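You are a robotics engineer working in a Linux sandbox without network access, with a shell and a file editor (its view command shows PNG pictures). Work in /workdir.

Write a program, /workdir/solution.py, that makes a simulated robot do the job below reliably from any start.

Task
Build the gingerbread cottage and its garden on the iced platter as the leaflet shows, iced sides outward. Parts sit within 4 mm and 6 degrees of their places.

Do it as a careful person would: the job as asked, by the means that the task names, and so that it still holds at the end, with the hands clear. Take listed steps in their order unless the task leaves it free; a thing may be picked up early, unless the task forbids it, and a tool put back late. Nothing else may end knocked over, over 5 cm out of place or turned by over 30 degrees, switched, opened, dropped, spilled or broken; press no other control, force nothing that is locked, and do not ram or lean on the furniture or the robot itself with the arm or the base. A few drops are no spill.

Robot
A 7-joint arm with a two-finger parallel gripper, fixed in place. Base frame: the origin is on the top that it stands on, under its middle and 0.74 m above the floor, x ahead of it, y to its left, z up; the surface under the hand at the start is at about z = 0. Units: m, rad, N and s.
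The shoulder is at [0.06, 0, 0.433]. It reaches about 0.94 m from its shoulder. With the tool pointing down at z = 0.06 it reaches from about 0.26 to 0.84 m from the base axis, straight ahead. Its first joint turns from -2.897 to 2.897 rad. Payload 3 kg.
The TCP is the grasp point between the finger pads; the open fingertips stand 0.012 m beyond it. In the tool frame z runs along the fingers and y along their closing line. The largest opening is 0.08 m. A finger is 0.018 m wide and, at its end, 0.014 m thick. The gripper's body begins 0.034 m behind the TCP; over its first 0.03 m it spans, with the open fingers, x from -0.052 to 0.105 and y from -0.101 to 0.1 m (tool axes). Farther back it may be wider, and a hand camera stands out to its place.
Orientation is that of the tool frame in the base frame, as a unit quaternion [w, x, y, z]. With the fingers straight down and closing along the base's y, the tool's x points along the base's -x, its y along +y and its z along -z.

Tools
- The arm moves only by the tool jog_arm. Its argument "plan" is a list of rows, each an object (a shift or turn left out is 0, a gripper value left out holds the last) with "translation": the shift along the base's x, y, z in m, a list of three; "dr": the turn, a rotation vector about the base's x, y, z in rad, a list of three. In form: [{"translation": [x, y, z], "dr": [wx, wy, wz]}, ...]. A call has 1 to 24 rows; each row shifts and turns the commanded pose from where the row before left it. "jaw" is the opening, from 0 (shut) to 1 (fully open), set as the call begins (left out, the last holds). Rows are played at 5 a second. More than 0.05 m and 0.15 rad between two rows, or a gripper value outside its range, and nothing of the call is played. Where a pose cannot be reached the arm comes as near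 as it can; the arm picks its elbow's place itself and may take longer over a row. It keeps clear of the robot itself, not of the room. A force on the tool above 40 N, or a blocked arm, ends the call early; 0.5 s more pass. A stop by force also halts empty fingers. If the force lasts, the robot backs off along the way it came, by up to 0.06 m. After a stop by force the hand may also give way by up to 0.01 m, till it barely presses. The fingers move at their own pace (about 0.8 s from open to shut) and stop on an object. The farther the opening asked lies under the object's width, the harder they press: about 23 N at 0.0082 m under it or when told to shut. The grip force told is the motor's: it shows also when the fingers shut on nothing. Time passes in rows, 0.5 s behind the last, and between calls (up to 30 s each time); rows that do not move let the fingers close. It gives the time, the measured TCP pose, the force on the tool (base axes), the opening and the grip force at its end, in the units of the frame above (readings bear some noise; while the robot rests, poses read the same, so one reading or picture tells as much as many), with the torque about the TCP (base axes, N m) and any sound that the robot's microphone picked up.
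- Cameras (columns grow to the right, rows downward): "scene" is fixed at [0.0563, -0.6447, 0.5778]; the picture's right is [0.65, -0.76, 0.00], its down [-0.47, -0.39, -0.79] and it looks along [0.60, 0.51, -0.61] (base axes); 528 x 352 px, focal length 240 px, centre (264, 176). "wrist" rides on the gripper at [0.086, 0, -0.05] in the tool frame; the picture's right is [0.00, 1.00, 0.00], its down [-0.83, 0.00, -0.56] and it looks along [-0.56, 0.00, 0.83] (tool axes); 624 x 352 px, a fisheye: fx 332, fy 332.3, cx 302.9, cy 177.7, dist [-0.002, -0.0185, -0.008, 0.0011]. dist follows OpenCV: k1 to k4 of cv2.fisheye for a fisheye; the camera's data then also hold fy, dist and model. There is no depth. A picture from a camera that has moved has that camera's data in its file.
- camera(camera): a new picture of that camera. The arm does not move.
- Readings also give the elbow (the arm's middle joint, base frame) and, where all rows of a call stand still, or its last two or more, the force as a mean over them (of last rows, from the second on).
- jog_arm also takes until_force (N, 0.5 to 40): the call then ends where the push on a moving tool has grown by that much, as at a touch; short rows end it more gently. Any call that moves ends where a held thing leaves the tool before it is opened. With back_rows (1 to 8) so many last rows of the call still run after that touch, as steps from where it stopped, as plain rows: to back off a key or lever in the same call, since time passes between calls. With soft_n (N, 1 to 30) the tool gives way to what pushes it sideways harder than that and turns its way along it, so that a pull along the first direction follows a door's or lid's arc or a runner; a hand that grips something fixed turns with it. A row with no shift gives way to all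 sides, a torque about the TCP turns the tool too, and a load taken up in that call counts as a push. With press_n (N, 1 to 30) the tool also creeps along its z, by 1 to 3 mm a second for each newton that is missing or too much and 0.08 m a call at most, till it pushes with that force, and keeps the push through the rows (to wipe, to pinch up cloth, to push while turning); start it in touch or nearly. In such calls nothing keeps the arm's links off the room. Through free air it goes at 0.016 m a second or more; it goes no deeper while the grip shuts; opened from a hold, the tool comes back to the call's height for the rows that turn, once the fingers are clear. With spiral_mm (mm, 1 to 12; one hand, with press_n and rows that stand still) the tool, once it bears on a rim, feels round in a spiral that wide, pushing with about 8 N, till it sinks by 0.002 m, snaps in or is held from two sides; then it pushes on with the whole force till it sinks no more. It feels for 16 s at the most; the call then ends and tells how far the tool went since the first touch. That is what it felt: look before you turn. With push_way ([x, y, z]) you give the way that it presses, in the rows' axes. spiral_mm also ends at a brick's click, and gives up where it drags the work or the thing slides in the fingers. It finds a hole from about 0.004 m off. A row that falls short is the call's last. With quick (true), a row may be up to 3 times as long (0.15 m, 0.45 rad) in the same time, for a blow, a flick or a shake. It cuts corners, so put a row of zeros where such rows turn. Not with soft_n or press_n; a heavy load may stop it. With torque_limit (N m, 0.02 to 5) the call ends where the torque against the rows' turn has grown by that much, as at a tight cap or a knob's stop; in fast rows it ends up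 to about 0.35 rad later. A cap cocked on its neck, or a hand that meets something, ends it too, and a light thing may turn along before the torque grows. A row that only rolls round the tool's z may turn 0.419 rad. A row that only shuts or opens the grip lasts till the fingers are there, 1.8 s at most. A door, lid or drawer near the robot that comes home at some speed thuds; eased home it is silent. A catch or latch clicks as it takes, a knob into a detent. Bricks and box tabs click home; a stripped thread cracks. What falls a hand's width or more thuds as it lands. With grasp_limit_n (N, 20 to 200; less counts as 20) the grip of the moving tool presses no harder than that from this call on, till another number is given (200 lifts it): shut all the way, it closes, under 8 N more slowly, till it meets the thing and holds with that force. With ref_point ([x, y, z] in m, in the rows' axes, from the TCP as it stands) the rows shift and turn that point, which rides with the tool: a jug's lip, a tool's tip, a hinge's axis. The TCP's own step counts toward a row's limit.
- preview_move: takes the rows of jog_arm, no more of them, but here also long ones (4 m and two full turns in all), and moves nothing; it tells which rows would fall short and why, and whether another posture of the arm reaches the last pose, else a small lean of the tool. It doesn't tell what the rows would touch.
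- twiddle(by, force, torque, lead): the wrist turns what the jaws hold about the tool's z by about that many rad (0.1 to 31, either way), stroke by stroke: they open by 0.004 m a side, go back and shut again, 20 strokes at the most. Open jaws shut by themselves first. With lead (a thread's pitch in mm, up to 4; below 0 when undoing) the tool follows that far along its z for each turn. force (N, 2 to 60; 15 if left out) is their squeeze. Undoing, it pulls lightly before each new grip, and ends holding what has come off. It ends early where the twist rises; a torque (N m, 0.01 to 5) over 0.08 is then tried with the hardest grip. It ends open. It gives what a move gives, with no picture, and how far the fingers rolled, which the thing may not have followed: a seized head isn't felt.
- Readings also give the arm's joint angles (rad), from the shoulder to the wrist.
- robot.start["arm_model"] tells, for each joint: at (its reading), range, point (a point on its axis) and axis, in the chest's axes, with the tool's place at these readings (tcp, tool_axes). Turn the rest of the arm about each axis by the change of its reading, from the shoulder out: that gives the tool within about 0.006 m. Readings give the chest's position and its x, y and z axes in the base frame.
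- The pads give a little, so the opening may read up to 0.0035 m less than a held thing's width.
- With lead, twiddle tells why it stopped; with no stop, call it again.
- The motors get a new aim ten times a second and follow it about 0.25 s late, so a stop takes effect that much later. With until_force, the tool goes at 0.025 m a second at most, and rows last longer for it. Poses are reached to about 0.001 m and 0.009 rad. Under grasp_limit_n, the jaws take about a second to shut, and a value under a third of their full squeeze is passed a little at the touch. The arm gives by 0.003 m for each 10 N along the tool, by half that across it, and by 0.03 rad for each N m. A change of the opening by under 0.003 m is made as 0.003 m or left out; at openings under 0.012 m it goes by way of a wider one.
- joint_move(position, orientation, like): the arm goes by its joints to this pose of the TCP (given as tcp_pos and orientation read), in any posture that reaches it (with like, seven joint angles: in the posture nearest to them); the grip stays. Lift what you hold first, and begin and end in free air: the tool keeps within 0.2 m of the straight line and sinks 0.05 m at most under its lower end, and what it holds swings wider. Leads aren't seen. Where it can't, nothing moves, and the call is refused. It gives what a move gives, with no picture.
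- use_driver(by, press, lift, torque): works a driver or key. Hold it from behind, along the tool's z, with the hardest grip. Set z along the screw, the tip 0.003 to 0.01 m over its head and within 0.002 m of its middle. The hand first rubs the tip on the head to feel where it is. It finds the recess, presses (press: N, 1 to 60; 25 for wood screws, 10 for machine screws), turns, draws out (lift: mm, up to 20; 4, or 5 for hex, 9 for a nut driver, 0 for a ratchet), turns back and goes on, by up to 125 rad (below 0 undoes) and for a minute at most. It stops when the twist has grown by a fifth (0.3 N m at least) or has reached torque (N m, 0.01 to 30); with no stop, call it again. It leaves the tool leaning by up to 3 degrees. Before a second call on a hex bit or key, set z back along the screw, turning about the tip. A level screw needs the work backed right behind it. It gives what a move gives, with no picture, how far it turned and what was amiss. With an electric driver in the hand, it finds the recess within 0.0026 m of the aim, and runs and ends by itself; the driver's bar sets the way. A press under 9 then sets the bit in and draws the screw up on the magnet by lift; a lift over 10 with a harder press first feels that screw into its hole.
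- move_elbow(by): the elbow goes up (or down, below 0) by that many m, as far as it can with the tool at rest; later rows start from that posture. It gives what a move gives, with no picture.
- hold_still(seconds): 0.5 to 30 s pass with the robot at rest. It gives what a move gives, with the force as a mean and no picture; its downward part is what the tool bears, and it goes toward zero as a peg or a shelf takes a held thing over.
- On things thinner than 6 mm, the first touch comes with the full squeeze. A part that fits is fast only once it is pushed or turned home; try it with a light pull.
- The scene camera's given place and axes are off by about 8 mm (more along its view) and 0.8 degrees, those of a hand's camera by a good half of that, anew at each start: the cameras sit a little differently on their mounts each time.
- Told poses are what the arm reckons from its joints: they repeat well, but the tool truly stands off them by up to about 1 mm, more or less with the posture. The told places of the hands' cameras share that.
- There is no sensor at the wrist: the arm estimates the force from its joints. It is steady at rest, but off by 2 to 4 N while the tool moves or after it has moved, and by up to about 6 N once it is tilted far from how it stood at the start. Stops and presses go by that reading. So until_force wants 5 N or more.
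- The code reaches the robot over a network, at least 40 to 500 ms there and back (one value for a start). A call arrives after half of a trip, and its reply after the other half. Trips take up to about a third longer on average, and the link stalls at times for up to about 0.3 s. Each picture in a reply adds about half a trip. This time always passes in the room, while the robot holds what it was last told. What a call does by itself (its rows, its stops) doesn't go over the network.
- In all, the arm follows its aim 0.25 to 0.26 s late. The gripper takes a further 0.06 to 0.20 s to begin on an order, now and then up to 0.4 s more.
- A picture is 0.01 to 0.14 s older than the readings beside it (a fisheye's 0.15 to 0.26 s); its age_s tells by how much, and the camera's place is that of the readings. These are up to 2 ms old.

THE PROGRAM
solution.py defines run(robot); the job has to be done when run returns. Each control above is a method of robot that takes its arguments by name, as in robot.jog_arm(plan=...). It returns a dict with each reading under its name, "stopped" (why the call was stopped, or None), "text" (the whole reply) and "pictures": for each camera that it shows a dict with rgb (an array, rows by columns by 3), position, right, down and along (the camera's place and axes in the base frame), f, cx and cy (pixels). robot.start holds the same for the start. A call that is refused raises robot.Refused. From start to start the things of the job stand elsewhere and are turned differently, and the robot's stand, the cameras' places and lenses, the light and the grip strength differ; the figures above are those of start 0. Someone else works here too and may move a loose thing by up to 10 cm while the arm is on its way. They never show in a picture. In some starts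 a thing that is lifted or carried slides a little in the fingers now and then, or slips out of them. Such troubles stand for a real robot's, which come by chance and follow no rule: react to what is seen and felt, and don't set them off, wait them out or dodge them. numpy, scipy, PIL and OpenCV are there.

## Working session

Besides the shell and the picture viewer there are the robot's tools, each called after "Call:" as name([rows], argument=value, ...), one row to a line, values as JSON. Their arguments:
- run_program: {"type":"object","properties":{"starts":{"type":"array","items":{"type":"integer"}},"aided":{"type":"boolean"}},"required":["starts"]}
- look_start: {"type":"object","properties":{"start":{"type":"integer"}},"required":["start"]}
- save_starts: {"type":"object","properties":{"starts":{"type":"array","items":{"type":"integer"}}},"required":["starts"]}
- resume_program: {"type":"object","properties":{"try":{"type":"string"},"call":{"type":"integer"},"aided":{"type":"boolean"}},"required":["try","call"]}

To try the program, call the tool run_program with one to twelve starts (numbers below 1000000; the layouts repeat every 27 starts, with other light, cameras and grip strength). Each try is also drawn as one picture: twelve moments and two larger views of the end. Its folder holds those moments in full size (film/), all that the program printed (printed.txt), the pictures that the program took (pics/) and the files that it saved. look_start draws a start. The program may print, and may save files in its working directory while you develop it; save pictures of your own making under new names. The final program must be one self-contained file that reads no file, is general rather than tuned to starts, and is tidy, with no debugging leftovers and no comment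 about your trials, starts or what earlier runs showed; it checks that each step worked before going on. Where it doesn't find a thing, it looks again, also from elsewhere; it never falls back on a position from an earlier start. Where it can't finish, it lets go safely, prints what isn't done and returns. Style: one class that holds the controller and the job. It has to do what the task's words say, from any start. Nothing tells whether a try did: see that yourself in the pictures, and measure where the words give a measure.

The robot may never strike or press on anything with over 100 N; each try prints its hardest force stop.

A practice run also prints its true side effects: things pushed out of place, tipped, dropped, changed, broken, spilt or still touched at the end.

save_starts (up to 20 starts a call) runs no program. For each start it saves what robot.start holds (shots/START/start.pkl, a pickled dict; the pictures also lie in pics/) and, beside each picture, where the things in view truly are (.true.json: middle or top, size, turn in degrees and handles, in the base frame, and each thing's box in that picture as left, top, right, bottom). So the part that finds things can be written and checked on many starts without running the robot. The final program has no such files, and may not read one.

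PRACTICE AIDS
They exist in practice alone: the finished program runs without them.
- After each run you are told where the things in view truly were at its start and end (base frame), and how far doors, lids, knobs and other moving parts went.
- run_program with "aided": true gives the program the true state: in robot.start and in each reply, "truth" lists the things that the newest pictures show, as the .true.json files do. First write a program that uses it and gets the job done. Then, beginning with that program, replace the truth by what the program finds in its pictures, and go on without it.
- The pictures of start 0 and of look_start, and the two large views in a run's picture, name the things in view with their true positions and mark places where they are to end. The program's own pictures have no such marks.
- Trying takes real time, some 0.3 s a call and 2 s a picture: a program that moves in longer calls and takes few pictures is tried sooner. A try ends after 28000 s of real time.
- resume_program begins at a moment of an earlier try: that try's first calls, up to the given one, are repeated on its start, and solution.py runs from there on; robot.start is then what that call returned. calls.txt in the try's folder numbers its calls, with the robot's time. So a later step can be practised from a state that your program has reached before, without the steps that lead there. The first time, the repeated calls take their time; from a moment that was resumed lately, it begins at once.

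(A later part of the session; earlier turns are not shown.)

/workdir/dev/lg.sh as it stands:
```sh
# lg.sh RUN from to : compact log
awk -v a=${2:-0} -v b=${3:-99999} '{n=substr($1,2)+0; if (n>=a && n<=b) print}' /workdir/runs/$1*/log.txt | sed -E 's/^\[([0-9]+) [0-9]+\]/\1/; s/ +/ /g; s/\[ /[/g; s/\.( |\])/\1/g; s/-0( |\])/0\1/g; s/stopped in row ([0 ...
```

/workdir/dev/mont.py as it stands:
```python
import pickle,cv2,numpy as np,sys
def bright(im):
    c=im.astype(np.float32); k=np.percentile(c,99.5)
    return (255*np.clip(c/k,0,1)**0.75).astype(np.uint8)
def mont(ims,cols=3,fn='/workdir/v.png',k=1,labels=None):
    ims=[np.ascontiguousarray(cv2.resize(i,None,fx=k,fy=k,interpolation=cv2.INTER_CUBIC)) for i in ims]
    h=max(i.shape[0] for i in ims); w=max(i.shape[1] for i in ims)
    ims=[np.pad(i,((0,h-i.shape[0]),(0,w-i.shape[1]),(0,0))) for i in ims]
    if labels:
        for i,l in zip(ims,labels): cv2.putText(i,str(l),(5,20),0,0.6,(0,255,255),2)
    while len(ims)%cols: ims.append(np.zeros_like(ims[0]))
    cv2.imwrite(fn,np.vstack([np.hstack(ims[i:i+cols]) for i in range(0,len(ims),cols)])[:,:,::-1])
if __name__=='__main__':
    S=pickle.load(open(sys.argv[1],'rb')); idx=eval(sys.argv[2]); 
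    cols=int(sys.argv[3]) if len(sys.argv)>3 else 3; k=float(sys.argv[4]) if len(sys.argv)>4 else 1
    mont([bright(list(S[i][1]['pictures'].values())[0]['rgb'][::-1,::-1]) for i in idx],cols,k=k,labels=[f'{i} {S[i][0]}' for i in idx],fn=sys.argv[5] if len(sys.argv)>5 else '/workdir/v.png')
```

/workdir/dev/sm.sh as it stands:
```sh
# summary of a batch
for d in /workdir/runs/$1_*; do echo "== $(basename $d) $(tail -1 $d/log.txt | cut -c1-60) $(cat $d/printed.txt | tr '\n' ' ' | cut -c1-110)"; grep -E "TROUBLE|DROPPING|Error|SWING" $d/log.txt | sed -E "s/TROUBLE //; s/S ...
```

Call:
run_program(starts=[400,402,403,404,406,407,408,409,410,412,414,416], aided=true)

```text
start 400: the program ran to its end; ended at 2052 s after 822 calls; force stops 0; side effects: none; picture: runs/057_start400/film.png
truly, at the start (base frame, m): gingerbread door gable middle [0.465, -0.05, 0.071], turned 90.0 degrees; gingerbread heart gable middle [0.385, -0.05, 0.071], turned 90.0 degrees; gingerbread wall middle [0.47, 0.485, 0.045], turned 90.0 degrees; gingerbread wall middle [0.55, 0.485, 0.045], turned 90.0 degrees; gingerbread roof middle [0.55, -0.05, 0.053], turned 90.0 degrees; gingerbread roof middle [0.63, -0.05, 0.053], turned 90.0 degrees; striped candy stick middle [0.635, 0.235, 0.027], turned 179.0 degrees; forked gingerbread tree middle [0.385, 0.445, 0.056], turned 90.0 degrees; arched gingerbread tree middle [0.385, 0.55, 0.056], turned 90.0 degrees; gingerbread fence middle [0.63, 0.445, 0.031], turned 90.0 degrees; gingerbread fence middle [0.63, 0.55, 0.031], turned 90.0 degrees; yellow flower lollipop middle [0.47, 0.595, 0.046], turned 90.0 degrees; pink flower lollipop middle [0.55, 0.595, 0.046], turned 90.0 degrees; iced platter middle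 [0.47, 0.235, 0.025], turned 90.0 degrees; green pastry board middle [0.51, 0.235, 0.014], turned 90.0 degrees; gingerbread cottage leaflet middle [0.222, 0.249, 0.133], turned 92.0 degrees
truly, at the end (base frame, m): gingerbread door gable middle [0.489, 0.189, 0.083], turned 92.0 degrees; gingerbread heart gable middle [0.412, 0.187, 0.083], turned -89.0 degrees; gingerbread wall middle [0.449, 0.229, 0.057], turned -179.0 degrees; gingerbread wall middle [0.451, 0.148, 0.057], turned 1.0 degrees; gingerbread roof middle [0.451, 0.157, 0.115], turned 1.0 degrees; gingerbread roof middle [0.45, 0.22, 0.115], turned -179.0 degrees; striped candy stick middle [0.45, 0.188, 0.149], turned -89.0 degrees; forked gingerbread tree middle [0.433, 0.334, 0.068], turned 91.0 degrees; arched gingerbread tree middle [0.432, 0.333, 0.068], turned -179.0 degrees; gingerbread fence middle [0.547, 0.24, 0.043], turned -89.0 degrees; gingerbread fence middle [0.54, 0.141, 0.039], turned 91.0 degrees; yellow flower lollipop middle [0.47, 0.595, 0.046], turned 90.0 degrees; pink flower lollipop middle [0.55, 0.595, 0.046], turned 90.0 degrees; iced platter middle [0.475, 0.234, 0.025], turned 91.0 degrees; green pastry board middle [0.51, 0.235, 0.014], turned 90.0 degrees; gingerbread cottage leaflet middle [0.222, 0.249, 0.133], turned 92.0 degrees
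Stopped: the fence does not stay at its place
Not in place: fence, yellow lollipop, pink lollipop

start 402: the program ran to its end; ended at 1289 s after 585 calls; force stops 0; side effects: none; picture: runs/057_start402/film.png
truly, at the start (base frame, m): gingerbread door gable middle [0.515, -0.05, 0.071], turned 90.0 degrees; gingerbread heart gable middle [0.435, -0.05, 0.071], turned 90.0 degrees; gingerbread wall middle [0.52, 0.485, 0.045], turned 90.0 degrees; gingerbread wall middle [0.6, 0.485, 0.045], turned 90.0 degrees; gingerbread roof middle [0.6, -0.05, 0.053], turned 90.0 degrees; gingerbread roof middle [0.68, -0.05, 0.053], turned 90.0 degrees; striped candy stick middle [0.685, 0.235, 0.027], turned 179.0 degrees; forked gingerbread tree middle [0.435, 0.445, 0.056], turned 90.0 degrees; arched gingerbread tree middle [0.435, 0.55, 0.056], turned 90.0 degrees; gingerbread fence middle [0.68, 0.445, 0.031], turned 90.0 degrees; gingerbread fence middle [0.68, 0.55, 0.031], turned 90.0 degrees; yellow flower lollipop middle [0.52, 0.595, 0.046], turned 90.0 degrees; pink flower lollipop middle [0.6, 0.595, 0.046], turned 90.0 degrees; gingerbread cottage leaflet middle [0.25, 0.239, 0.133], turned 94.0 degrees; iced platter middle [0.52, 0.235, 0.025], turned 90.0 degrees; green pastry board middle [0.56, 0.235, 0.014], turned 90.0 degrees
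truly, at the end (base frame, m): gingerbread door gable middle [0.533, 0.19, 0.083], turned 90.0 degrees; gingerbread heart gable middle [0.457, 0.191, 0.083], turned -90.0 degrees; gingerbread wall middle [0.496, 0.231, 0.057], turned 179.0 degrees; gingerbread wall middle [0.495, 0.149, 0.057], turned 0.0 degrees; gingerbread roof middle [0.495, 0.158, 0.115], turned 0.0 degrees; gingerbread roof middle [0.495, 0.222, 0.115], turned 180.0 degrees; striped candy stick middle [0.494, 0.19, 0.149], turned -90.0 degrees; forked gingerbread tree middle [0.48, 0.336, 0.068], turned 89.0 degrees; arched gingerbread tree middle [0.48, 0.336, 0.068], turned 179.0 degrees; gingerbread fence middle [0.594, 0.24, 0.043], turned -90.0 degrees; gingerbread fence middle [0.593, 0.14, 0.043], turned 90.0 degrees; yellow flower lollipop middle [0.579, 0.31, 0.058], turned 90.0 degrees; pink flower lollipop middle [0.56, 0.354, 0.058], turned -90.0 degrees; iced platter middle [0.52, 0.235, 0.025], turned 90.0 degrees; green pastry board middle [0.56, 0.235, 0.014], turned 90.0 degrees; gingerbread cottage leaflet middle [0.25, 0.239, 0.133], turned 94.0 degrees

start 403: the program ran to its end; ended at 1055 s after 555 calls; force stops 0; side effects: none; picture: runs/057_start403/film.png
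truly, at the start (base frame, m): gingerbread door gable middle [0.515, -0.05, 0.071], turned 90.0 degrees; gingerbread heart gable middle [0.435, -0.05, 0.071], turned 90.0 degrees; gingerbread wall middle [0.52, 0.485, 0.045], turned 90.0 degrees; gingerbread wall middle [0.6, 0.485, 0.045], turned 90.0 degrees; gingerbread roof middle [0.6, -0.05, 0.053], turned 90.0 degrees; gingerbread roof middle [0.68, -0.05, 0.053], turned 90.0 degrees; striped candy stick middle [0.685, 0.235, 0.027], turned 179.0 degrees; forked gingerbread tree middle [0.435, 0.445, 0.056], turned 90.0 degrees; arched gingerbread tree middle [0.435, 0.55, 0.056], turned 90.0 degrees; gingerbread fence middle [0.68, 0.445, 0.031], turned 90.0 degrees; gingerbread fence middle [0.68, 0.55, 0.031], turned 90.0 degrees; yellow flower lollipop middle [0.52, 0.595, 0.046], turned 90.0 degrees; pink flower lollipop middle [0.6, 0.595, 0.046], turned 90.0 degrees
truly, at the end (base frame, m): gingerbread door gable middle [0.533, 0.19, 0.083], turned 90.0 degrees; gingerbread heart gable middle [0.457, 0.19, 0.083], turned -90.0 degrees; gingerbread wall middle [0.494, 0.23, 0.057], turned -179.0 degrees; gingerbread wall middle [0.495, 0.151, 0.057], turned 1.0 degrees; gingerbread roof middle [0.494, 0.158, 0.115], turned 0.0 degrees; gingerbread roof middle [0.494, 0.222, 0.115], turned -180.0 degrees; striped candy stick middle [0.494, 0.19, 0.149], turned 90.0 degrees; forked gingerbread tree middle [0.479, 0.335, 0.068], turned -90.0 degrees; arched gingerbread tree middle [0.479, 0.335, 0.068], turned 0.0 degrees; gingerbread fence middle [0.593, 0.24, 0.043], turned -89.0 degrees; gingerbread fence middle [0.593, 0.141, 0.043], turned 91.0 degrees; yellow flower lollipop middle [0.581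, 0.31, 0.058], turned 90.0 degrees; pink flower lollipop middle [0.56, 0.354, 0.058], turned -90.0 degrees; iced platter middle [0.52, 0.235, 0.025], turned 90.0 degrees; green pastry board middle [0.56, 0.235, 0.014], turned 90.0 degrees; gingerbread cottage leaflet middle [0.263, 0.244, 0.133], turned 93.0 degrees

start 404: the program ran to its end; ended at 1029 s after 524 calls; force stops 0; side effects: none; picture: runs/057_start404/film.png
truly, at the start (base frame, m): gingerbread door gable middle [0.515, -0.1, 0.071], turned 90.0 degrees; gingerbread heart gable middle [0.435, -0.1, 0.071], turned 90.0 degrees; gingerbread wall middle [0.52, 0.435, 0.045], turned 90.0 degrees; gingerbread wall middle [0.6, 0.435, 0.045], turned 90.0 degrees; gingerbread roof middle [0.6, -0.1, 0.053], turned 90.0 degrees; gingerbread roof middle [0.68, -0.1, 0.053], turned 90.0 degrees; striped candy stick middle [0.685, 0.185, 0.027], turned 179.0 degrees; forked gingerbread tree middle [0.435, 0.395, 0.056], turned 90.0 degrees; arched gingerbread tree middle [0.435, 0.5, 0.056], turned 90.0 degrees; gingerbread fence middle [0.68, 0.395, 0.031], turned 90.0 degrees; gingerbread fence middle [0.68, 0.5, 0.031], turned 90.0 degrees; yellow flower lollipop middle [0.52, 0.545, 0.046], turned 90.0 degrees; pink flower lollipop middle [0.6, 0.545, 0.046], turned 90.0 degrees; iced platter middle [0.52, 0.185, 0.025], turned 90.0 degrees; green pastry board middle [0.56, 0.185, 0.014], turned 90.0 degrees; gingerbread cottage leaflet middle [0.244, 0.228, 0.133], turned 89.0 degrees
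truly, at the end (base frame, m): gingerbread door gable middle [0.533, 0.14, 0.083], turned 90.0 degrees; gingerbread heart gable middle [0.457, 0.14, 0.083], turned -90.0 degrees; gingerbread wall middle [0.496, 0.18, 0.057], turned 180.0 degrees; gingerbread wall middle [0.495, 0.101, 0.057], turned 0.0 degrees; gingerbread roof middle [0.496, 0.108, 0.115], turned 0.0 degrees; gingerbread roof middle [0.497, 0.172, 0.115], turned 180.0 degrees; striped candy stick middle [0.496, 0.14, 0.149], turned 90.0 degrees; forked gingerbread tree middle [0.481, 0.285, 0.068], turned -90.0 degrees; arched gingerbread tree middle [0.481, 0.286, 0.068], turned 180.0 degrees; gingerbread fence middle [0.594, 0.19, 0.043], turned -90.0 degrees; gingerbread fence middle [0.593, 0.09, 0.043], turned 90.0 degrees; yellow flower lollipop middle [0.581, 0.261, 0.058], turned 90.0 degrees; pink flower lollipop middle [0.558, 0.303, 0.058], turned 91.0 degrees; iced platter middle [0.52, 0.185, 0.025], turned 90.0 degrees; green pastry board middle [0.56, 0.185, 0.014], turned 90.0 degrees; gingerbread cottage leaflet middle [0.244, 0.228, 0.133], turned 89.0 degrees

start 406: the program ran to its end; ended at 1010 s after 512 calls; force stops 0; side effects: none; picture: runs/057_start406/film.png
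truly, at the start (base frame, m): gingerbread door gable middle [0.415, 0.05, 0.071], turned 90.0 degrees; gingerbread heart gable middle [0.335, 0.05, 0.071], turned 90.0 degrees; gingerbread wall middle [0.42, 0.585, 0.045], turned 90.0 degrees; gingerbread wall middle [0.5, 0.585, 0.045], turned 90.0 degrees; gingerbread roof middle [0.5, 0.05, 0.053], turned 90.0 degrees; gingerbread roof middle [0.58, 0.05, 0.053], turned 90.0 degrees; striped candy stick middle [0.585, 0.335, 0.027], turned 179.0 degrees; forked gingerbread tree middle [0.335, 0.545, 0.056], turned 90.0 degrees; arched gingerbread tree middle [0.335, 0.65, 0.056], turned 90.0 degrees; gingerbread fence middle [0.58, 0.545, 0.031], turned 90.0 degrees; gingerbread fence middle [0.58, 0.65, 0.031], turned 90.0 degrees; yellow flower lollipop middle [0.42, 0.695, 0.046], turned 90.0 degrees; pink flower lollipop middle [0.5, 0.695, 0.046], turned 90.0 degrees; iced platter middle [0.42, 0.335, 0.025], turned 90.0 degrees; green pastry board middle [0.46, 0.335, 0.014], turned 90.0 degrees
truly, at the end (base frame, m): gingerbread door gable middle [0.433, 0.29, 0.083], turned 90.0 degrees; gingerbread heart gable middle [0.356, 0.29, 0.083], turned -90.0 degrees; gingerbread wall middle [0.394, 0.33, 0.057], turned 180.0 degrees; gingerbread wall middle [0.394, 0.25, 0.057], turned 0.0 degrees; gingerbread roof middle [0.395, 0.258, 0.115], turned 0.0 degrees; gingerbread roof middle [0.395, 0.322, 0.115], turned 180.0 degrees; striped candy stick middle [0.394, 0.29, 0.149], turned 90.0 degrees; forked gingerbread tree middle [0.379, 0.435, 0.068], turned -90.0 degrees; arched gingerbread tree middle [0.379, 0.435, 0.068], turned 180.0 degrees; gingerbread fence middle [0.493, 0.34, 0.043], turned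 -90.0 degrees; gingerbread fence middle [0.493, 0.24, 0.043], turned 90.0 degrees; yellow flower lollipop middle [0.48, 0.411, 0.058], turned 90.0 degrees; pink flower lollipop middle [0.46, 0.454, 0.058], turned -90.0 degrees; iced platter middle [0.42, 0.335, 0.025], turned 90.0 degrees; green pastry board middle [0.46, 0.335, 0.014], turned 90.0 degrees; gingerbread cottage leaflet middle [0.156, 0.447, 0.133], turned 89.0 degrees

start 407: the program ran to its end; ended at 489 s after 217 calls; force stops 0; side effects: none; picture: runs/057_start407/film.png
truly, at the start (base frame, m): gingerbread door gable middle [0.515, -0.1, 0.071], turned 90.0 degrees; gingerbread heart gable middle [0.435, -0.1, 0.071], turned 90.0 degrees; gingerbread wall middle [0.52, 0.435, 0.045], turned 90.0 degrees; gingerbread wall middle [0.6, 0.435, 0.045], turned 90.0 degrees; gingerbread roof middle [0.6, -0.1, 0.053], turned 90.0 degrees; gingerbread roof middle [0.68, -0.1, 0.053], turned 90.0 degrees; striped candy stick middle [0.685, 0.185, 0.027], turned 179.0 degrees; forked gingerbread tree middle [0.435, 0.395, 0.056], turned 90.0 degrees; arched gingerbread tree middle [0.435, 0.5, 0.056], turned 90.0 degrees; gingerbread fence middle [0.68, 0.395, 0.031], turned 90.0 degrees; gingerbread fence middle [0.68, 0.5, 0.031], turned 90.0 degrees; yellow flower lollipop middle [0.52, 0.545, 0.046], turned 90.0 degrees; pink flower lollipop middle [0.6, 0.545, 0.046], turned 90.0 degrees; iced platter middle [0.52, 0.185, 0.025], turned 90.0 degrees; green pastry board middle [0.56, 0.185, 0.014], turned 90.0 degrees; gingerbread cottage leaflet middle [0.252, 0.15, 0.133], turned 93.0 degrees
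truly, at the end (base frame, m): gingerbread door gable middle [0.533, 0.141, 0.083], turned 90.0 degrees; gingerbread heart gable middle [0.458, 0.14, 0.083], turned -90.0 degrees; gingerbread wall middle [0.496, 0.18, 0.057], turned -180.0 degrees; gingerbread wall middle [0.496, 0.1, 0.057], turned 0.0 degrees; gingerbread roof middle [0.566, -0.052, 0.026], turned 180.0 degrees; gingerbread roof middle [0.68, -0.1, 0.053], turned 90.0 degrees; striped candy stick middle [0.685, 0.185, 0.027], turned 180.0 degrees; forked gingerbread tree middle [0.435, 0.395, 0.056], turned 90.0 degrees; arched gingerbread tree middle [0.435, 0.5, 0.056], turned 90.0 degrees; gingerbread fence middle [0.68, 0.395, 0.031], turned 90.0 degrees; iced platter middle [0.52, 0.185, 0.025], turned 90.0 degrees; green pastry board middle [0.56, 0.185, 0.014], turned 90.0 degrees; gingerbread cottage leaflet middle [0.252, 0.15, 0.133], turned 93.0 degrees
Stopped: no grip takes the roof to its place
Not in place: roof, roof, candy stick, forked tree, arched tree, fence, fence, yellow lollipop, pink lollipop

start 408: the program ran to its end; ended at 1382 s after 726 calls; force stops 0; side effects: none; picture: runs/057_start408/film.png
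truly, at the start (base frame, m): gingerbread door gable middle [0.515, -0.1, 0.071], turned 90.0 degrees; gingerbread heart gable middle [0.435, -0.1, 0.071], turned 90.0 degrees; gingerbread wall middle [0.52, 0.435, 0.045], turned 90.0 degrees; gingerbread wall middle [0.6, 0.435, 0.045], turned 90.0 degrees; gingerbread roof middle [0.6, -0.1, 0.053], turned 90.0 degrees; gingerbread roof middle [0.68, -0.1, 0.053], turned 90.0 degrees; striped candy stick middle [0.685, 0.185, 0.027], turned 179.0 degrees; forked gingerbread tree middle [0.435, 0.395, 0.056], turned 90.0 degrees; arched gingerbread tree middle [0.435, 0.5, 0.056], turned 90.0 degrees; gingerbread fence middle [0.68, 0.395, 0.031], turned 90.0 degrees; gingerbread fence middle [0.68, 0.5, 0.031], turned 90.0 degrees; yellow flower lollipop middle [0.52, 0.545, 0.046], turned 90.0 degrees; pink flower lollipop middle [0.6, 0.545, 0.046], turned 90.0 degrees; gingerbread cottage leaflet middle [0.277, 0.251, 0.133], turned 90.0 degrees; iced platter middle [0.52, 0.185, 0.025], turned 90.0 degrees; green pastry board middle [0.56, 0.185, 0.014], turned 90.0 degrees
truly, at the end (base frame, m): gingerbread door gable middle [0.533, 0.141, 0.083], turned 90.0 degrees; gingerbread heart gable middle [0.456, 0.141, 0.083], turned -90.0 degrees; gingerbread wall middle [0.494, 0.181, 0.057], turned 180.0 degrees; gingerbread wall middle [0.495, 0.1, 0.057], turned 0.0 degrees; gingerbread roof middle [0.494, 0.108, 0.115], turned 0.0 degrees; gingerbread roof middle [0.495, 0.172, 0.115], turned -180.0 degrees; striped candy stick middle [0.495, 0.141, 0.149], turned -90.0 degrees; forked gingerbread tree middle [0.479, 0.285, 0.068], turned 90.0 degrees; arched gingerbread tree middle [0.48, 0.285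, 0.068], turned -180.0 degrees; gingerbread fence middle [0.594, 0.19, 0.043], turned -90.0 degrees; gingerbread fence middle [0.593, 0.09, 0.043], turned 90.0 degrees; yellow flower lollipop middle [0.579, 0.26, 0.058], turned 89.0 degrees; pink flower lollipop middle [0.558, 0.303, 0.058], turned 90.0 degrees; iced platter middle [0.52, 0.185, 0.025], turned 90.0 degrees; green pastry board middle [0.56, 0.185, 0.014], turned 90.0 degrees; gingerbread cottage leaflet middle [0.275, 0.251, 0.133], turned 90.0 degrees

start 409: the program ran to its end; ended at 1399 s after 666 calls; force stops 0; side effects: none; picture: runs/057_start409/film.png
truly, at the start (base frame, m): gingerbread door gable middle [0.293, -0.293, 0.071], turned 45.0 degrees; gingerbread heart gable middle [0.237, -0.237, 0.071], turned 45.0 degrees; gingerbread wall middle [0.675, 0.081, 0.045], turned 45.0 degrees; gingerbread wall middle [0.732, 0.025, 0.045], turned 45.0 degrees; gingerbread roof middle [0.354, -0.354, 0.053], turned 45.0 degrees; gingerbread roof middle [0.41, -0.41, 0.053], turned 45.0 degrees; striped candy stick middle [0.615, -0.212, 0.027], turned 134.0 degrees; forked gingerbread tree middle [0.587, 0.113, 0.056], turned 45.0 degrees; arched gingerbread tree middle [0.661, 0.187, 0.056], turned 45.0 degrees; gingerbread fence middle [0.76, -0.06, 0.031], turned 45.0 degrees; gingerbread fence middle [0.834, 0.014, 0.031], turned 45.0 degrees; yellow flower lollipop middle [0.753, 0.159, 0.046], turned 45.0 degrees; pink flower lollipop middle [0.81, 0.103, 0.046], turned 45.0 degrees; green pastry board middle [0.527, -0.124, 0.014], turned 45.0 degrees; iced platter middle [0.499, -0.095, 0.025], turned 45.0 degrees
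truly, at the end (base frame, m): gingerbread door gable middle [0.476, -0.137, 0.083], turned 45.0 degrees; gingerbread heart gable middle [0.422, -0.083, 0.083], turned -135.0 degrees; gingerbread wall middle [0.477, -0.082, 0.057], turned 135.0 degrees; gingerbread wall middle [0.421, -0.139, 0.057], turned -45.0 degrees; gingerbread roof middle [0.426, -0.133, 0.115], turned -45.0 degrees; gingerbread roof middle [0.472, -0.088, 0.115], turned 135.0 degrees; striped candy stick middle [0.449, -0.11, 0.149], turned 45.0 degrees; forked gingerbread tree middle [0.54, 0.004, 0.068], turned 45.0 degrees; arched gingerbread tree middle [0.539, 0.004, 0.068], turned 135.0 degrees; gingerbread fence middle [0.554, -0.144, 0.043], turned -135.0 degrees; gingerbread fence middle [0.483, -0.215, 0.043], turned 45.0 degrees; yellow flower lollipop middle [0.593, -0.085, 0.058], turned 45.0 degrees; pink flower lollipop middle [0.609, -0.039, 0.058], turned 45.0 degrees; iced platter middle [0.498, -0.095, 0.025], turned 45.0 degrees; green pastry board middle [0.527, -0.124, 0.014], turned 45.0 degrees; gingerbread cottage leaflet middle [0.333, 0.111, 0.133], turned 45.0 degrees

start 410: the program ran to its end; ended at 1091 s after 528 calls; force stops 0; side effects: none; picture: runs/057_start410/film.png
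truly, at the start (base frame, m): gingerbread door gable middle [0.293, -0.293, 0.071], turned 45.0 degrees; gingerbread heart gable middle [0.237, -0.237, 0.071], turned 45.0 degrees; gingerbread wall middle [0.675, 0.081, 0.045], turned 45.0 degrees; gingerbread wall middle [0.732, 0.025, 0.045], turned 45.0 degrees; gingerbread roof middle [0.354, -0.354, 0.053], turned 45.0 degrees; gingerbread roof middle [0.41, -0.41, 0.053], turned 45.0 degrees; striped candy stick middle [0.615, -0.212, 0.027], turned 134.0 degrees; forked gingerbread tree middle [0.587, 0.113, 0.056], turned 45.0 degrees; arched gingerbread tree middle [0.661, 0.187, 0.056], turned 45.0 degrees; gingerbread fence middle [0.76, -0.06, 0.031], turned 45.0 degrees; gingerbread fence middle [0.834, 0.014, 0.031], turned 45.0 degrees; yellow flower lollipop middle [0.753, 0.159, 0.046], turned 45.0 degrees; iced platter middle [0.499, -0.095, 0.025], turned 45.0 degrees; green pastry board middle [0.527, -0.124, 0.014], turned 45.0 degrees; gingerbread cottage leaflet middle [0.349, 0.106, 0.133], turned 47.0 degrees
truly, at the end (base frame, m): gingerbread door gable middle [0.476, -0.136, 0.083], turned 45.0 degrees; gingerbread heart gable middle [0.423, -0.083, 0.083], turned -135.0 degrees; gingerbread wall middle [0.478, -0.081, 0.057], turned 135.0 degrees; gingerbread wall middle [0.421, -0.137, 0.057], turned -45.0 degrees; gingerbread roof middle [0.427, -0.132, 0.115], turned -45.0 degrees; gingerbread roof middle [0.473, -0.088, 0.115], turned 135.0 degrees; striped candy stick middle [0.45, -0.11, 0.149], turned -135.0 degrees; forked gingerbread tree middle [0.541, 0.004, 0.068], turned 45.0 degrees; arched gingerbread tree middle [0.54, 0.004, 0.068], turned 135.0 degrees; gingerbread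 fence middle [0.553, -0.143, 0.043], turned -135.0 degrees; gingerbread fence middle [0.482, -0.214, 0.043], turned 45.0 degrees; yellow flower lollipop middle [0.593, -0.085, 0.058], turned 47.0 degrees; pink flower lollipop middle [0.611, -0.04, 0.058], turned 45.0 degrees; iced platter middle [0.499, -0.095, 0.025], turned 45.0 degrees; green pastry board middle [0.527, -0.124, 0.014], turned 45.0 degrees; gingerbread cottage leaflet middle [0.349, 0.106, 0.133], turned 47.0 degrees

start 412: the program ran to its end; ended at 1085 s after 551 calls; force stops 0; side effects: none; picture: runs/057_start412/film.png
truly, at the start (base frame, m): gingerbread door gable middle [0.415, 0.05, 0.071], turned 90.0 degrees; gingerbread heart gable middle [0.335, 0.05, 0.071], turned 90.0 degrees; gingerbread wall middle [0.42, 0.585, 0.045], turned 90.0 degrees; gingerbread wall middle [0.5, 0.585, 0.045], turned 90.0 degrees; gingerbread roof middle [0.5, 0.05, 0.053], turned 90.0 degrees; gingerbread roof middle [0.58, 0.05, 0.053], turned 90.0 degrees; striped candy stick middle [0.585, 0.335, 0.027], turned 179.0 degrees; forked gingerbread tree middle [0.335, 0.545, 0.056], turned 90.0 degrees; arched gingerbread tree middle [0.335, 0.65, 0.056], turned 90.0 degrees; gingerbread fence middle [0.58, 0.545, 0.031], turned 90.0 degrees; gingerbread fence middle [0.58, 0.65, 0.031], turned 90.0 degrees; yellow flower lollipop middle [0.42, 0.695, 0.046], turned 90.0 degrees; pink flower lollipop middle [0.5, 0.695, 0.046], turned 90.0 degrees; gingerbread cottage leaflet middle [0.145, 0.401, 0.133], turned 87.0 degrees; iced platter middle [0.42, 0.335, 0.025], turned 90.0 degrees; green pastry board middle [0.46, 0.335, 0.014], turned 90.0 degrees
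truly, at the end (base frame, m): gingerbread door gable middle [0.433, 0.29, 0.083], turned 90.0 degrees; gingerbread heart gable middle [0.357, 0.291, 0.083], turned -90.0 degrees; gingerbread wall middle [0.396, 0.33, 0.057], turned 180.0 degrees; gingerbread wall middle [0.395, 0.251, 0.057], turned 0.0 degrees; gingerbread roof middle [0.395, 0.258, 0.115], turned 0.0 degrees; gingerbread roof middle [0.394, 0.322, 0.115], turned 180.0 degrees; striped candy stick middle [0.395, 0.29, 0.149], turned 90.0 degrees; forked gingerbread tree middle [0.379, 0.436, 0.068], turned 90.0 degrees; arched gingerbread tree middle [0.379, 0.436, 0.068], turned 0.0 degrees; gingerbread fence middle [0.493, 0.34, 0.043], turned -90.0 degrees; gingerbread fence middle [0.492, 0.24, 0.043], turned 90.0 degrees; yellow flower lollipop middle [0.48, 0.411, 0.058], turned 91.0 degrees; pink flower lollipop middle [0.459, 0.455, 0.058], turned -89.0 degrees; iced platter middle [0.42, 0.335, 0.025], turned 90.0 degrees; green pastry board middle [0.46, 0.335, 0.014], turned 90.0 degrees; gingerbread cottage leaflet middle [0.145, 0.401, 0.133], turned 87.0 degrees

start 414: the program ran to its end; ended at 1052 s after 545 calls; force stops 0; side effects: none; picture: runs/057_start414/film.png
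truly, at the start (base frame, m): gingerbread door gable middle [0.465, 0.0, 0.071], turned 90.0 degrees; gingerbread heart gable middle [0.385, 0.0, 0.071], turned 90.0 degrees; gingerbread wall middle [0.47, 0.535, 0.045], turned 90.0 degrees; gingerbread wall middle [0.55, 0.535, 0.045], turned 90.0 degrees; gingerbread roof middle [0.55, 0.0, 0.053], turned 90.0 degrees; gingerbread roof middle [0.63, 0.0, 0.053], turned 90.0 degrees; striped candy stick middle [0.635, 0.285, 0.027], turned 179.0 degrees; forked gingerbread tree middle [0.385, 0.495, 0.056], turned 90.0 degrees; arched gingerbread tree middle [0.385, 0.6, 0.056], turned 90.0 degrees; gingerbread fence middle [0.63, 0.495, 0.031], turned 90.0 degrees; gingerbread fence middle [0.63, 0.6, 0.031], turned 90.0 degrees; yellow flower lollipop middle [0.47, 0.645, 0.046], turned 90.0 degrees; pink flower lollipop middle [0.55, 0.645, 0.046], turned 90.0 degrees; gingerbread cottage leaflet middle [0.225, 0.223, 0.133], turned 91.0 degrees; iced platter middle [0.47, 0.285, 0.025], turned 90.0 degrees; green pastry board middle [0.51, 0.285, 0.014], turned 90.0 degrees
truly, at the end (base frame, m): gingerbread door gable middle [0.483, 0.24, 0.083], turned 90.0 degrees; gingerbread heart gable middle [0.407, 0.24, 0.083], turned -90.0 degrees; gingerbread wall middle [0.445, 0.28, 0.057], turned 180.0 degrees; gingerbread wall middle [0.446, 0.2, 0.057], turned -1.0 degrees; gingerbread roof middle [0.446, 0.208, 0.115], turned 0.0 degrees; gingerbread roof middle [0.446, 0.272, 0.115], turned -180.0 degrees; striped candy stick middle [0.445, 0.24, 0.149], turned -90.0 degrees; forked gingerbread tree middle [0.43, 0.385, 0.068], turned 90.0 degrees; arched gingerbread tree middle [0.43, 0.385, 0.068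], turned -180.0 degrees; gingerbread fence middle [0.543, 0.291, 0.043], turned -90.0 degrees; gingerbread fence middle [0.543, 0.19, 0.043], turned 90.0 degrees; yellow flower lollipop middle [0.531, 0.36, 0.058], turned 90.0 degrees; pink flower lollipop middle [0.512, 0.403, 0.058], turned -89.0 degrees; iced platter middle [0.47, 0.285, 0.025], turned 90.0 degrees; green pastry board middle [0.51, 0.285, 0.014], turned 90.0 degrees; gingerbread cottage leaflet middle [0.225, 0.223, 0.133], turned 91.0 degrees

start 416: the program ran to its end; ended at 1484 s after 695 calls; force stops 0; side effects: none; picture: runs/057_start416/film.png
truly, at the start (base frame, m): gingerbread door gable middle [0.515, -0.1, 0.071], turned 90.0 degrees; gingerbread heart gable middle [0.435, -0.1, 0.071], turned 90.0 degrees; gingerbread wall middle [0.52, 0.435, 0.045], turned 90.0 degrees; gingerbread wall middle [0.6, 0.435, 0.045], turned 90.0 degrees; gingerbread roof middle [0.6, -0.1, 0.053], turned 90.0 degrees; gingerbread roof middle [0.68, -0.1, 0.053], turned 90.0 degrees; striped candy stick middle [0.685, 0.185, 0.027], turned 179.0 degrees; forked gingerbread tree middle [0.435, 0.395, 0.056], turned 90.0 degrees; arched gingerbread tree middle [0.435, 0.5, 0.056], turned 90.0 degrees; gingerbread fence middle [0.68, 0.395, 0.031], turned 90.0 degrees; gingerbread fence middle [0.68, 0.5, 0.031], turned 90.0 degrees; yellow flower lollipop middle [0.52, 0.545, 0.046], turned 90.0 degrees; pink flower lollipop middle [0.6, 0.545, 0.046], turned 90.0 degrees; iced platter middle [0.52, 0.185, 0.025], turned 90.0 degrees; green pastry board middle [0.56, 0.185, 0.014], turned 90.0 degrees
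truly, at the end (base frame, m): gingerbread door gable middle [0.532, 0.14, 0.083], turned 90.0 degrees; gingerbread heart gable middle [0.456, 0.14, 0.083], turned -90.0 degrees; gingerbread wall middle [0.494, 0.179, 0.057], turned 180.0 degrees; gingerbread wall middle [0.495, 0.101, 0.057], turned 0.0 degrees; gingerbread roof middle [0.494, 0.108, 0.115], turned 0.0 degrees; gingerbread roof middle [0.496, 0.172, 0.115], turned 180.0 degrees; striped candy stick middle [0.495, 0.14, 0.149], turned -90.0 degrees; forked gingerbread tree middle [0.479, 0.285, 0.068], turned 90.0 degrees; arched gingerbread tree middle [0.48, 0.285, 0.068], turned -180.0 degrees; gingerbread fence middle [0.592, 0.19, 0.043], turned -90.0 degrees; gingerbread fence middle [0.592, 0.089, 0.043], turned 90.0 degrees; yellow flower lollipop middle [0.577, 0.261, 0.058], turned 90.0 degrees; pink flower lollipop middle [0.559, 0.303, 0.058], turned 90.0 degrees; iced platter middle [0.519, 0.185, 0.025], turned 90.0 degrees; green pastry board middle [0.56, 0.185, 0.014], turned 90.0 degrees; gingerbread cottage leaflet middle [0.244, 0.232, 0.133], turned 92.0 degrees
```

```bash
cd /workdir; sh dev/sm.sh 057 14
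```

```text
== 057_start400 [822 2052] end 2545 Stopped: the fence does not stay at its place Not in place: fence, yellow lollipop, pink lollipop 
308 DROP;414 DROP;484 fingers did not close on the fence;530 fingers did not close on the fence;597 fence does not go home;683 fence does not go home;750 fence is not where it was;816 fence does not go home; lolli: 0 0
== 057_start402 [585 1289] end 1679 
 lolli: 1 1
== 057_start403 [555 1055] end 1437 
 lolli: 1 1
== 057_start404 [524 1029] end 1369 
 lolli: 1 1
== 057_start406 [512 1010] end 1347 
 lolli: 1 1
== 057_start407 [217 489] end 727 Stopped: no grip takes the roof to its place Not in place: roof, roof, candy stick, forked tree, arched tree, 
185 DROP;216 Stuck('no grip takes the roof to its place;216 Stuck('no grip takes the roof to its place;216 Stuck('no grip takes the roof to its place;216 Stuck('no grip takes the roof to its place; lolli: 0 0
== 057_start408 [726 1382] end 1835 
276 DROP;317 fingers did not close on the forked tree; lolli: 1 1
== 057_start409 [666 1398] end 1822 
99 heart gable slid in the fingers;221 wall does not go home; lolli: 1 1
== 057_start410 [528 1091] end 1444 
 lolli: 1 1
== 057_start412 [551 1085] end 1384 
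 lolli: 1 1
== 057_start414 [545 1052] end 1445 
 lolli: 1 1
== 057_start416 [695 1484] end 1951 
183 wall does not go home;368 DROP;477 fence slid in the fingers; lolli: 1 1
```

```bash
cd /workdir; sh dev/lg.sh 057_start400 290 830 200
```

```text
298 meas forked tree [-41.1 100.5 23.3 -0.3 0.5 -0.1] d [-0.4 0.4 -0.5 -0.2 0.1 -0.1] 326 0.83 arm [0.6 -0.1 0.3] true [-40 102 68] y90.0 t0
298 plan arched tree grip [0 -16 64] [0 0 -1] [1 0 0] goal [-40 100 24 0 0 90] 0.5
302 meas arched tree [-85.3 315.6 10.5 -0.6 -0.3 179.8] d [0.1 0.1 -1.4 -0.2 0.4 -0.4] 154 0.75 arm [-0.4 0.2 0.5] true [-84 315 56] y90.0 t0
307 GRIPF 30.4 6.4 true [-84 319 58] y90.0 t6
308 STOP jog_arm stopped in row 6: the held thing left the tool; the commanded pose is now the measured one [1.3, 1.2, -0.6] []
308 TROUBLE Dropped('it slipped from the fingers')
308 LOST arched tree
323 REVIEW
324 found arched tree [-85 325.5 10.6 -5.1 0.4 175.9] 373 0.74 true [-87 326 56] y87.0 t4
341 found arched tree [-85.1 325.7 10.7 0 -3.3 -4.1] 752 0.72 true [-87 326 56] y87.0 t4
341 plan arched tree grip [0 -16 64] [0 0 -1] [-1 0 0] goal [-40 100 24 0 0 90] 0.1
347 meas arched tree [-84.6 325.7 10.3 -0.2 -3.6 -4.1] d [0.4 0.1 -0.4 -0.2 -0.3 0 ] 112 0.57 arm [0.3 -0.6 -0.5] true [-87 326 56] y87.0 t4
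351 GRIPF 27.9 6.4 true [-87 325 73] y86.0 t4
356 STOP jog_arm touch r6 [0.6, -1.0, 3.5] []
361 release [-41.7 99.7 23.9 -0.1 0 90 ] arm [0.4 0.1 -0.1] 193 0.68 true [-39 101 69] y180.0 t0
373 meas arched tree [-40.4 100.5 23.2 0.5 -0.4 90 ] d [0.8 -1.3 -0.7 0.2 -0.7 0 ] 174 0.71 arm [0.4 0.1 -0.2] true [-39 101 68] y-180.0 t0
373 plan fence grip [0 22 33] [0 -0.47 -0.88] [1 0 0] goal [73 5 24 0 0 0] 0.4
379 meas fence [160.1 210.3 10.2 -1.2 0 179.6] d [-0.1 0 -1.8 0 0.7 -0.3] 82 0.82 arm [0.1 0 -0.1] true [161 211 31] y90.0 t0
384 GRIPF 30.8 6.4 true [161 212 50] y89.0 t1
390 release [73.2 5.9 24.5 0.2 0 0 ] arm [-0.2 -0.2 -0.1] 223 0.74 true [161 316 31] y90.0 t0
402 meas fence [73.2 5.9 24.5 0.2 0 0 ] d [0 0 0 0 0 0] 132 0.59 arm [0.3 -0.4 0.1] true [74 6 43] y-90.0 t0
402 plan fence grip [0 22 33] [0 -0.47 -0.88] [1 0 0] goal [73 -95 24 0 0 180] 0.1
408 meas fence [159.6 315.3 10.4 -0.8 0.3 179.9] d [0.4 0.2 -1.6 0.2 0.5 0 ] 77 0.75 arm [0.1 0 0 ] true [161 316 31] y90.0 t0
414 STOP jog_arm stopped in row 9: the held thing left the tool; the commanded pose is now the measured one [-1.2, 1.2, -1.5] []
414 TROUBLE Dropped('it slipped from the fingers')
414 LOST fence
431 REVIEW
432 found fence [136 242.2 14.1 -6.8 -90.7 -6 ] 240 0.85 true [118 246 15] y82.0 t90
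447 found fence [136.2 242.1 14.1 -7 -90 -5.5] 530 0.85 true [118 246 15] y82.0 t90
447 plan fence grip [10 0 18] [-1 0 0] [0 -1 0] goal [137.4 250.1 25.9 23.5 -87.8 23.5] 8.6
453 meas fence [136.2 242.1 14.1 -6.9 -89.2 -5.7] d [0 -0.1 0 -0.1 0.8 -0.1] 96 0.76 arm [0.5 0.5 -0.2] true [118 246 15] y82.0 t90
458 GRIPF 16.9 52.8 true [118 247 33] y82.0 t90
463 release [137.3 250 26.2 23.8 -87.8 23.5] arm [0 0 0] 0 0.0 true [121 243 27] y120.0 t91
475 meas fence [136.5 251.8 19.7 16.2 -97 32.4] d [-6.5 1.9 -0.2 0.3 -6.4 12.3] 167 0.65 arm [0 0.4 0.4] true [121 243 21] y119.0 t97
475 plan fence grip [12 -24 19] [-0.71 0.71 0 ] [0 0 -1] goal [160 229.5 41.9 -0.1 -127.2 127.2] 3.9
479 meas fence [136.8 251.8 17.6 15.4 -95.5 32.7] d [-2.1 0.2 0.1 0 1.6 0.3] 102 0.68 arm [0.9 1.1 0.9] true [121 243 21] y119.0 t97
482 STOP jog_arm touch r10 [-1.9, -0.2, -0.6] []
484 TROUBLE Stuck('the fingers did not close on the fence')
484 LOST fence
504 REVIEW
505 found fence [136.3 252 20.7 15.5 -97.1 32.6] 276 0.69 true [121 243 21] y119.0 t97
520 found fence [136.3 252.1 20.6 15.4 -97.3 33 ] 561 0.7 true [121 243 21] y119.0 t97
520 plan fence grip [11 -27 19] [-0.57 0.82 0 ] [0 0 -1] goal [160 229.5 41.9 -0.1 -127.2 127.2] 3.9
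525 meas fence [136.5 252.2 19.3 14.8 -95.4 33.9] d [-1.3 0.3 -0.2 0.6 1.9 0.4] 122 0.7 arm [0.8 0.8 1 ] true [121 243 21] y119.0 t97
528 STOP jog_arm touch r10 [-0.3, 1.3, 0.2] []
530 TROUBLE Stuck('the fingers did not close on the fence')
530 LOST fence
546 REVIEW
547 found fence [135.5 252.2 22.4 17.9 -100.3 33 ] 291 0.72 true [121 243 21] y119.0 t97
561 found fence [135.5 252.4 23 18.4 -101.2 32.8] 554 0.68 true [121 243 21] y119.0 t97
561 plan fence grip [13 -24 19] [-0.71 0.71 0 ] [0 0 -1] goal [160 229.5 41.9 -0.1 -127.2 127.2] 4.2
566 meas fence [135.9 252 21.2 16 -98.2 33.8] d [-1.9 -0.1 0.2 -0.2 3.5 1.3] 97 0.56 arm [-0.2 0.6 1 ] true [121 243 21] y119.0 t97
571 GRIPF 17.1 32.800000000000004 true [121 243 43] y121.0 t98
576 STOP jog_arm touch r5 [2.4, -1.8, -2.5] []
580 STOP jog_arm touch r5 [0.5, -2.3, -2.5] []
583 STOP jog_arm touch r6 [2.2, -1.6, -1.0] []
586 STOP jog_arm touch r6 [1.3, -1.8, -2.0] []
589 STOP jog_arm touch r7 [1.5, -1.2, -1.7] []
592 STOP jog_arm touch r6 [1.9, 0.0, -0.7] []
595 STOP jog_arm touch r6 [2.5, -1.1, -2.7] []
597 TROUBLE Stuck('the fence does not go home')
597 PUTBACK fence
617 REVIEW
618 plan fence grip [13 -27 19] [-0.57 0.82 0 ] [0 0 -1] goal [160 229.5 41.9 -0.1 -127.2 127.2] 3.8
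623 meas fence [137 251 18 18.3 -93.5 31.3] d [-3.4 -0.7 0.1 0.3 3.8 -4 ] 86 0.53 arm [0.5 0.4 0.4] true [121 242 21] y121.0 t98
628 GRIPF 16.9 32.800000000000004 true [118 243 34] y120.0 t93
633 release [159.8 229.8 42.2 -0.2 127 -127.2] arm [0 0 0] 0 0.0 true [158 212 41] y11.0 t91
647 meas fence [159.1 228.9 33.9 -0.4 -126.4 127 ] d [0.7 8.4 0.9 0.3 1 -0.5] 111 0.65 arm [0.5 0.2 0.1] true [160 212 40] y6.0 t90
647 plan fence grip [0 -22 33] [0 0.47 -0.88] [-1 0 0] goal [73 -95 24 0 0 0] 0.1
651 meas fence [159.6 229.1 34.2 -1.3 -126.3 126.7] d [-0.4 -0.4 -0.2 -0.1 0.6 0.2] 73 0.59 arm [-1.1 0.2 -0.7] true [160 212 40] y6.0 t90
662 STOP jog_arm touch r4 [-1.9, -1.3, 0.7] []
666 STOP jog_arm touch r4 [-0.6, 0.5, 1.0] []
669 STOP jog_arm touch r5 [-0.9, 1.1, -0.3] []
672 STOP jog_arm touch r5 [-1.0, 0.9, -0.8] []
675 STOP jog_arm touch r4 [1.9, 0.1, -0.5] []
678 STOP jog_arm touch r5 [-2.9, -2.2, 0.7] []
681 STOP jog_arm touch r5 [-0.8, -1.4, 3.4] []
683 TROUBLE Stuck('the fence does not go home')
683 PUTBACK fence
712 meas fence [162.2 310.8 8.4 2.1 -0.6 0 ] d [2.2 -4.7 -3.6 2.1 -0.6 0.1] 109 0.5 arm [0.6 0 0.3] true [162 312 30] y90.0 t0
712 REVIEW
713 plan fence grip [0 -22 33] [0 0.47 -0.88] [1 0 0] goal [73 -95 24 0 0 0] 0.1
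719 meas fence [164.5 309.2 5.5 0.1 -5.1 0.2] d [2.3 -1.7 -2.8 -2 -4.6 0.3] 105 0.75 arm [1.3 -0.5 0.1] true [162 312 30] y90.0 t0
730 release [73.4 -94.7 24.2 0.1 -0.1 0 ] arm [-0.5 0.4 -0.2] 87 0.66 true [74 6 43] y-90.0 t0
744 meas fence [73.7 -93.6 28.3 0.9 -7 0 ] d [0.4 1 4.1 0.8 -6.9 0 ] 110 0.4 arm [-0.5 0 1 ] true [74 -92 42] y90.0 t0
744 plan fence grip [0 -22 33] [0 0.47 -0.88] [-1 0 0] goal [73 -95 24 0 0 0] 0.1
750 meas fence [73.7 -93.6 28.3 0.9 -7 0 ] d [0 0 0 0 0 0] 39 0.33 arm [-0.1 0.1 0.6] true [74 -92 42] y90.0 t0
750 TROUBLE Stuck('the fence is not where it was')
750 LOST fence
767 REVIEW
768 found fence [82.9 -93.6 20.3 -25.7 -2.3 177.5] 202 0.55 true [74 -92 42] y90.0 t0
780 found fence [82.8 -95.1 20.3 -25.7 3.3 177.3] 370 0.56 true [74 -92 42] y90.0 t0
780 plan fence grip [0 20 27] [0 -0.87 -0.5 ] [-1 0 0] goal [73 -95 24 0 0 180] 0.1
786 meas fence [82.5 -95 20.5 -24.6 4.1 177.9] d [0.3 -0.1 0.2 0.4 -0.7 0.5] 62 0.4 arm [-0.3 0.6 0.3] true [74 -92 42] y90.0 t0
795 STOP jog_arm touch r6 [-1.6, 0.6, -0.5] []
799 STOP jog_arm touch r5 [-0.2, -1.1, -2.3] []
802 STOP jog_arm touch r5 [0.3, -0.1, -1.7] []
805 STOP jog_arm touch r6 [0.1, 0.0, -2.1] []
808 STOP jog_arm touch r6 [-1.7, -1.5, -2.5] []
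811 STOP jog_arm touch r6 [-1.4, -1.3, -0.8] []
814 STOP jog_arm touch r5 [-1.6, 0.5, -1.5] []
816 TROUBLE Stuck('the fence does not go home')
816 PUTBACK fence
822 end 2545
```

```bash
cd /workdir; sh dev/lg.sh 057_start407 160 830 200; cat dev/rp.py
```

```text
161 release [-24.6 -84.5 24 0 0.1 -90.2] arm [-0.8 0 0.7] 209 0.84 true [-24 -5 57] y-180.0 t0
175 meas wall [-24.6 -84.5 24 0 0.1 -90.2] d [0 0 0 0 0 0] 203 0.77 arm [-0.8 0.2 0.5] true [-24 -85 57] y0.0 t0
175 plan roof grip [0 0 58] [0 0 -1] [1 0 0] goal [-25 -105.8 86.8 -35.2 -35.2 -84.9] 0.4
179 meas roof [80.5 -285 11.1 -0.2 0.1 0.2] d [0.4 0.5 -0.9 -0.2 0.1 0.1] 208 0.9 arm [0.5 0 0.1] true [80 -285 53] y90.0 t0
185 STOP jog_arm stopped in row 18: the held thing left the tool; the commanded pose is now the measured one [-0.5, -1.2, 0.1] []
185 TROUBLE Dropped('it slipped from the fingers')
185 LOST roof
200 REVIEW
201 found roof [45.3 -278.6 25.5 -69.6 -68.7 -69.4] 701 0.84 true [46 -237 26] y180.0 t90
216 found roof [45.1 -278.5 25.5 -69.5 -68.9 -69.6] 1401 0.84 true [46 -237 26] y180.0 t90
216 NOPLAN roof 0.0
216 TROUBLE Stuck('no grip takes the roof to its place')
216 NOPLAN roof 0.0
216 TROUBLE Stuck('no grip takes the roof to its place')
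216 NOPLAN roof 0.0
216 TROUBLE Stuck('no grip takes the roof to its place')
216 NOPLAN roof 0.0
216 TROUBLE Stuck('no grip takes the roof to its place')
217 end 727
import sys,pickle,time,glob
exec(open('/workdir/dev/lib.py').read())
def six(M): return np.round(np.r_[M[:3, 3], np.degrees(Rotation.from_matrix(M[:3, :3]).as_rotvec())], 1)
from mont import mont,bright
np.set_printoptions(precision=2,suppress=True,linewidth=200)
def load(run):
    f=open(glob.glob(f'/workdir/runs/{run}*/calls.pkl')[0],'rb'); out=[]
    while True:
        try: out.append(pickle.load(f))
        except EOFError: return out
def things(tr): return tr if isinstance(tr,list) else tr['things']
def rebuild(C,upto=None):
    """builder with calibration from the first calls; returns builder and {call index: view}"""
    class R:
        start=C[0][2]; Refused=Exception
    if 'wrist' not in R.start['pictures']:
        i=[c[0] for c in C].index('camera'); R.start=dict(C[i-1][2],pictures=C[i][2]['pictures'],arm_model=R.start['arm_model'])
    b=CottageBuilder(R); cams=[i for i,c in enumerate(C) if c[0]=='camera']; st={'k':0}
    def prev(i):
        while C[i][0]=='camera' or isinstance(C[i][2],str): i-=1
        return C[i][2]
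    def cam(camera):
        return C[st['i']][2]
    R.camera=staticmethod(cam); look0=b.look
    def at(i):
        st['i']=i; b.note(prev(i)); return look0()
    def look():
        st['k']+=1; return at(cams[st['k']-1])
    b.look=look; b.travel=lambda *a,**k:None; b.follow=lambda *a,**k:True; b.set_jaws=lambda *a:None
    b.find_platter(); b.cal=b.calibrate(); b.at=at; b.cams=cams; b.st=st
    return b
def overlay(v,bodies,scen=[],k=3,crop=None,reach=3,pad=12):
    im=cv2.resize(bright(v.rgb),None,fx=k,fy=k,interpolation=cv2.INTER_CUBIC); allp=[]
    for b in bodies:
        s=match_outline(v,b,scen+bodies+[hand_in(v)],reach); allp.append(s.all)
        for p in s.all: cv2.circle(im,tuple(np.round((p+.5)*k-.5).astype(int)),1,(0,0,255),-1)
        for p,o in zip(project(v,s.points),s.offset): cv2.circle(im,tuple(np.round((p+.5)*k-.5).astype(int)),1,(0,255,255) if abs(o)<0.7 else (255,0,255) if o>0 else (255,255,0),-1)
    if crop is None:
        a=np.concatenate(allp); crop=np.r_[np.maximum(a.min(0)-pad,0),a.max(0)+pad].astype(int) if len(a) else (0,0,50,50)
    return im[crop[1]*k:crop[3]*k,crop[0]*k:crop[2]*k][::-1,::-1]
def pack(ims,width=1900,fn='/workdir/v.png'):
    rows=[[]]
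    for i in ims:
        if sum(j.shape[1]+4 for j in rows[-1])+i.shape[1]>width and rows[-1]: rows.append([])
        rows[-1].append(i)
    out=[]
    for r in rows:
        h=max(i.shape[0] for i in r); o=np.hstack([np.pad(i,((0,h-i.shape[0]+4),(0,4),(0,0))) for i in r])[:,:width]; out.append(np.pad(o,((0,0),(0,width-o.shape[1]),(0,0))))
    cv2.imwrite(fn,np.vstack(out)[:,:,::-1])
def pics(C,idx,cols=3,k=1): mont([bright(C[i][2]['pictures']['wrist']['rgb'][::-1,::-1]) for i in idx],cols,k=k,labels=idx)
def tool_of(r):
    M=frame(*np.array(r['tcp_pos'])*1000); M[:3,:3]=Rotation.from_quat(np.roll(r['orientation'],-1)).as_matrix(); return M
def track(C,name,a,b):
    last=None
    for i in range(a,min(b,len(C))):
        n,k,r=C[i]
        if isinstance(r,str) or 'tcp_pos' not in r: continue
        T=tool_of(r); c=[t for t in things(r['truth']) if name in t['name']]
        if not c: continue
        t=min(c,key=lambda t:norm(np.array(t['centre'])*1000-T[:3,3])); p=np.array(t['centre'])*1000
        print(i,r['t'],np.round(T[:3,3],1),'op',round(r['opening']*1000,1),'in tool',np.round(carry_points(inv(T),p),1),t['yaw'],t['tilt'],'F',r['wrist_force'],'S' if r['stopped'] else '')
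LAYS={0:(520,235,0),1:(420,335,0),2:(520,185,0),4:(498.5,-95.5,-45),9:(470,285,0),22:(470,235,0)}
for a,bs in{0:(10,14,17,18,24,25),1:(7,),2:(3,8,11,13,15,16,19,20,21,26),4:(5,6,12),22:(23,)}.items():
    for b in bs: LAYS[b]=LAYS[a]
def WOF(run): x,y,a=LAYS[int(run.split('start')[1])%27]; return frame(x,y,0,a)
RACK=[('door gable',-5,-285),('heart gable',-85,-285),('wall',0,250),('wall',80,250),('roof',80,-285),('roof',160,-285),('candy stick',165,0),('forked tree',-85,210),('arched tree',-85,315),('fence',160,210),('fence',160,315),('yellow lollipop',0,360),('pink lollipop',80,360)]
def nominal(b,n):
    W=b.platter.pose
    b.parts=[Record(name=m,shape=KINDS[m].shape,pose=W@frame(x,y,21 if 'stick' in m else 12),found=True,place=None,gripped=0,views=[],missed=[]) for m,x,y in RACK]
    b.racks=[Record(shape=KINDS[p.name].rack,pose=p.pose.copy(),name=p.name) for p in b.parts if KINDS[p.name].rack]
    for p,tg in zip(b.parts[:n],LEAFLET): p.pose=W@tg.pose; p.place=tg
    for p,(m,x,y) in zip(b.parts,RACK): p.home=W@frame(x,y,21 if 'stick' in m else 12)
```

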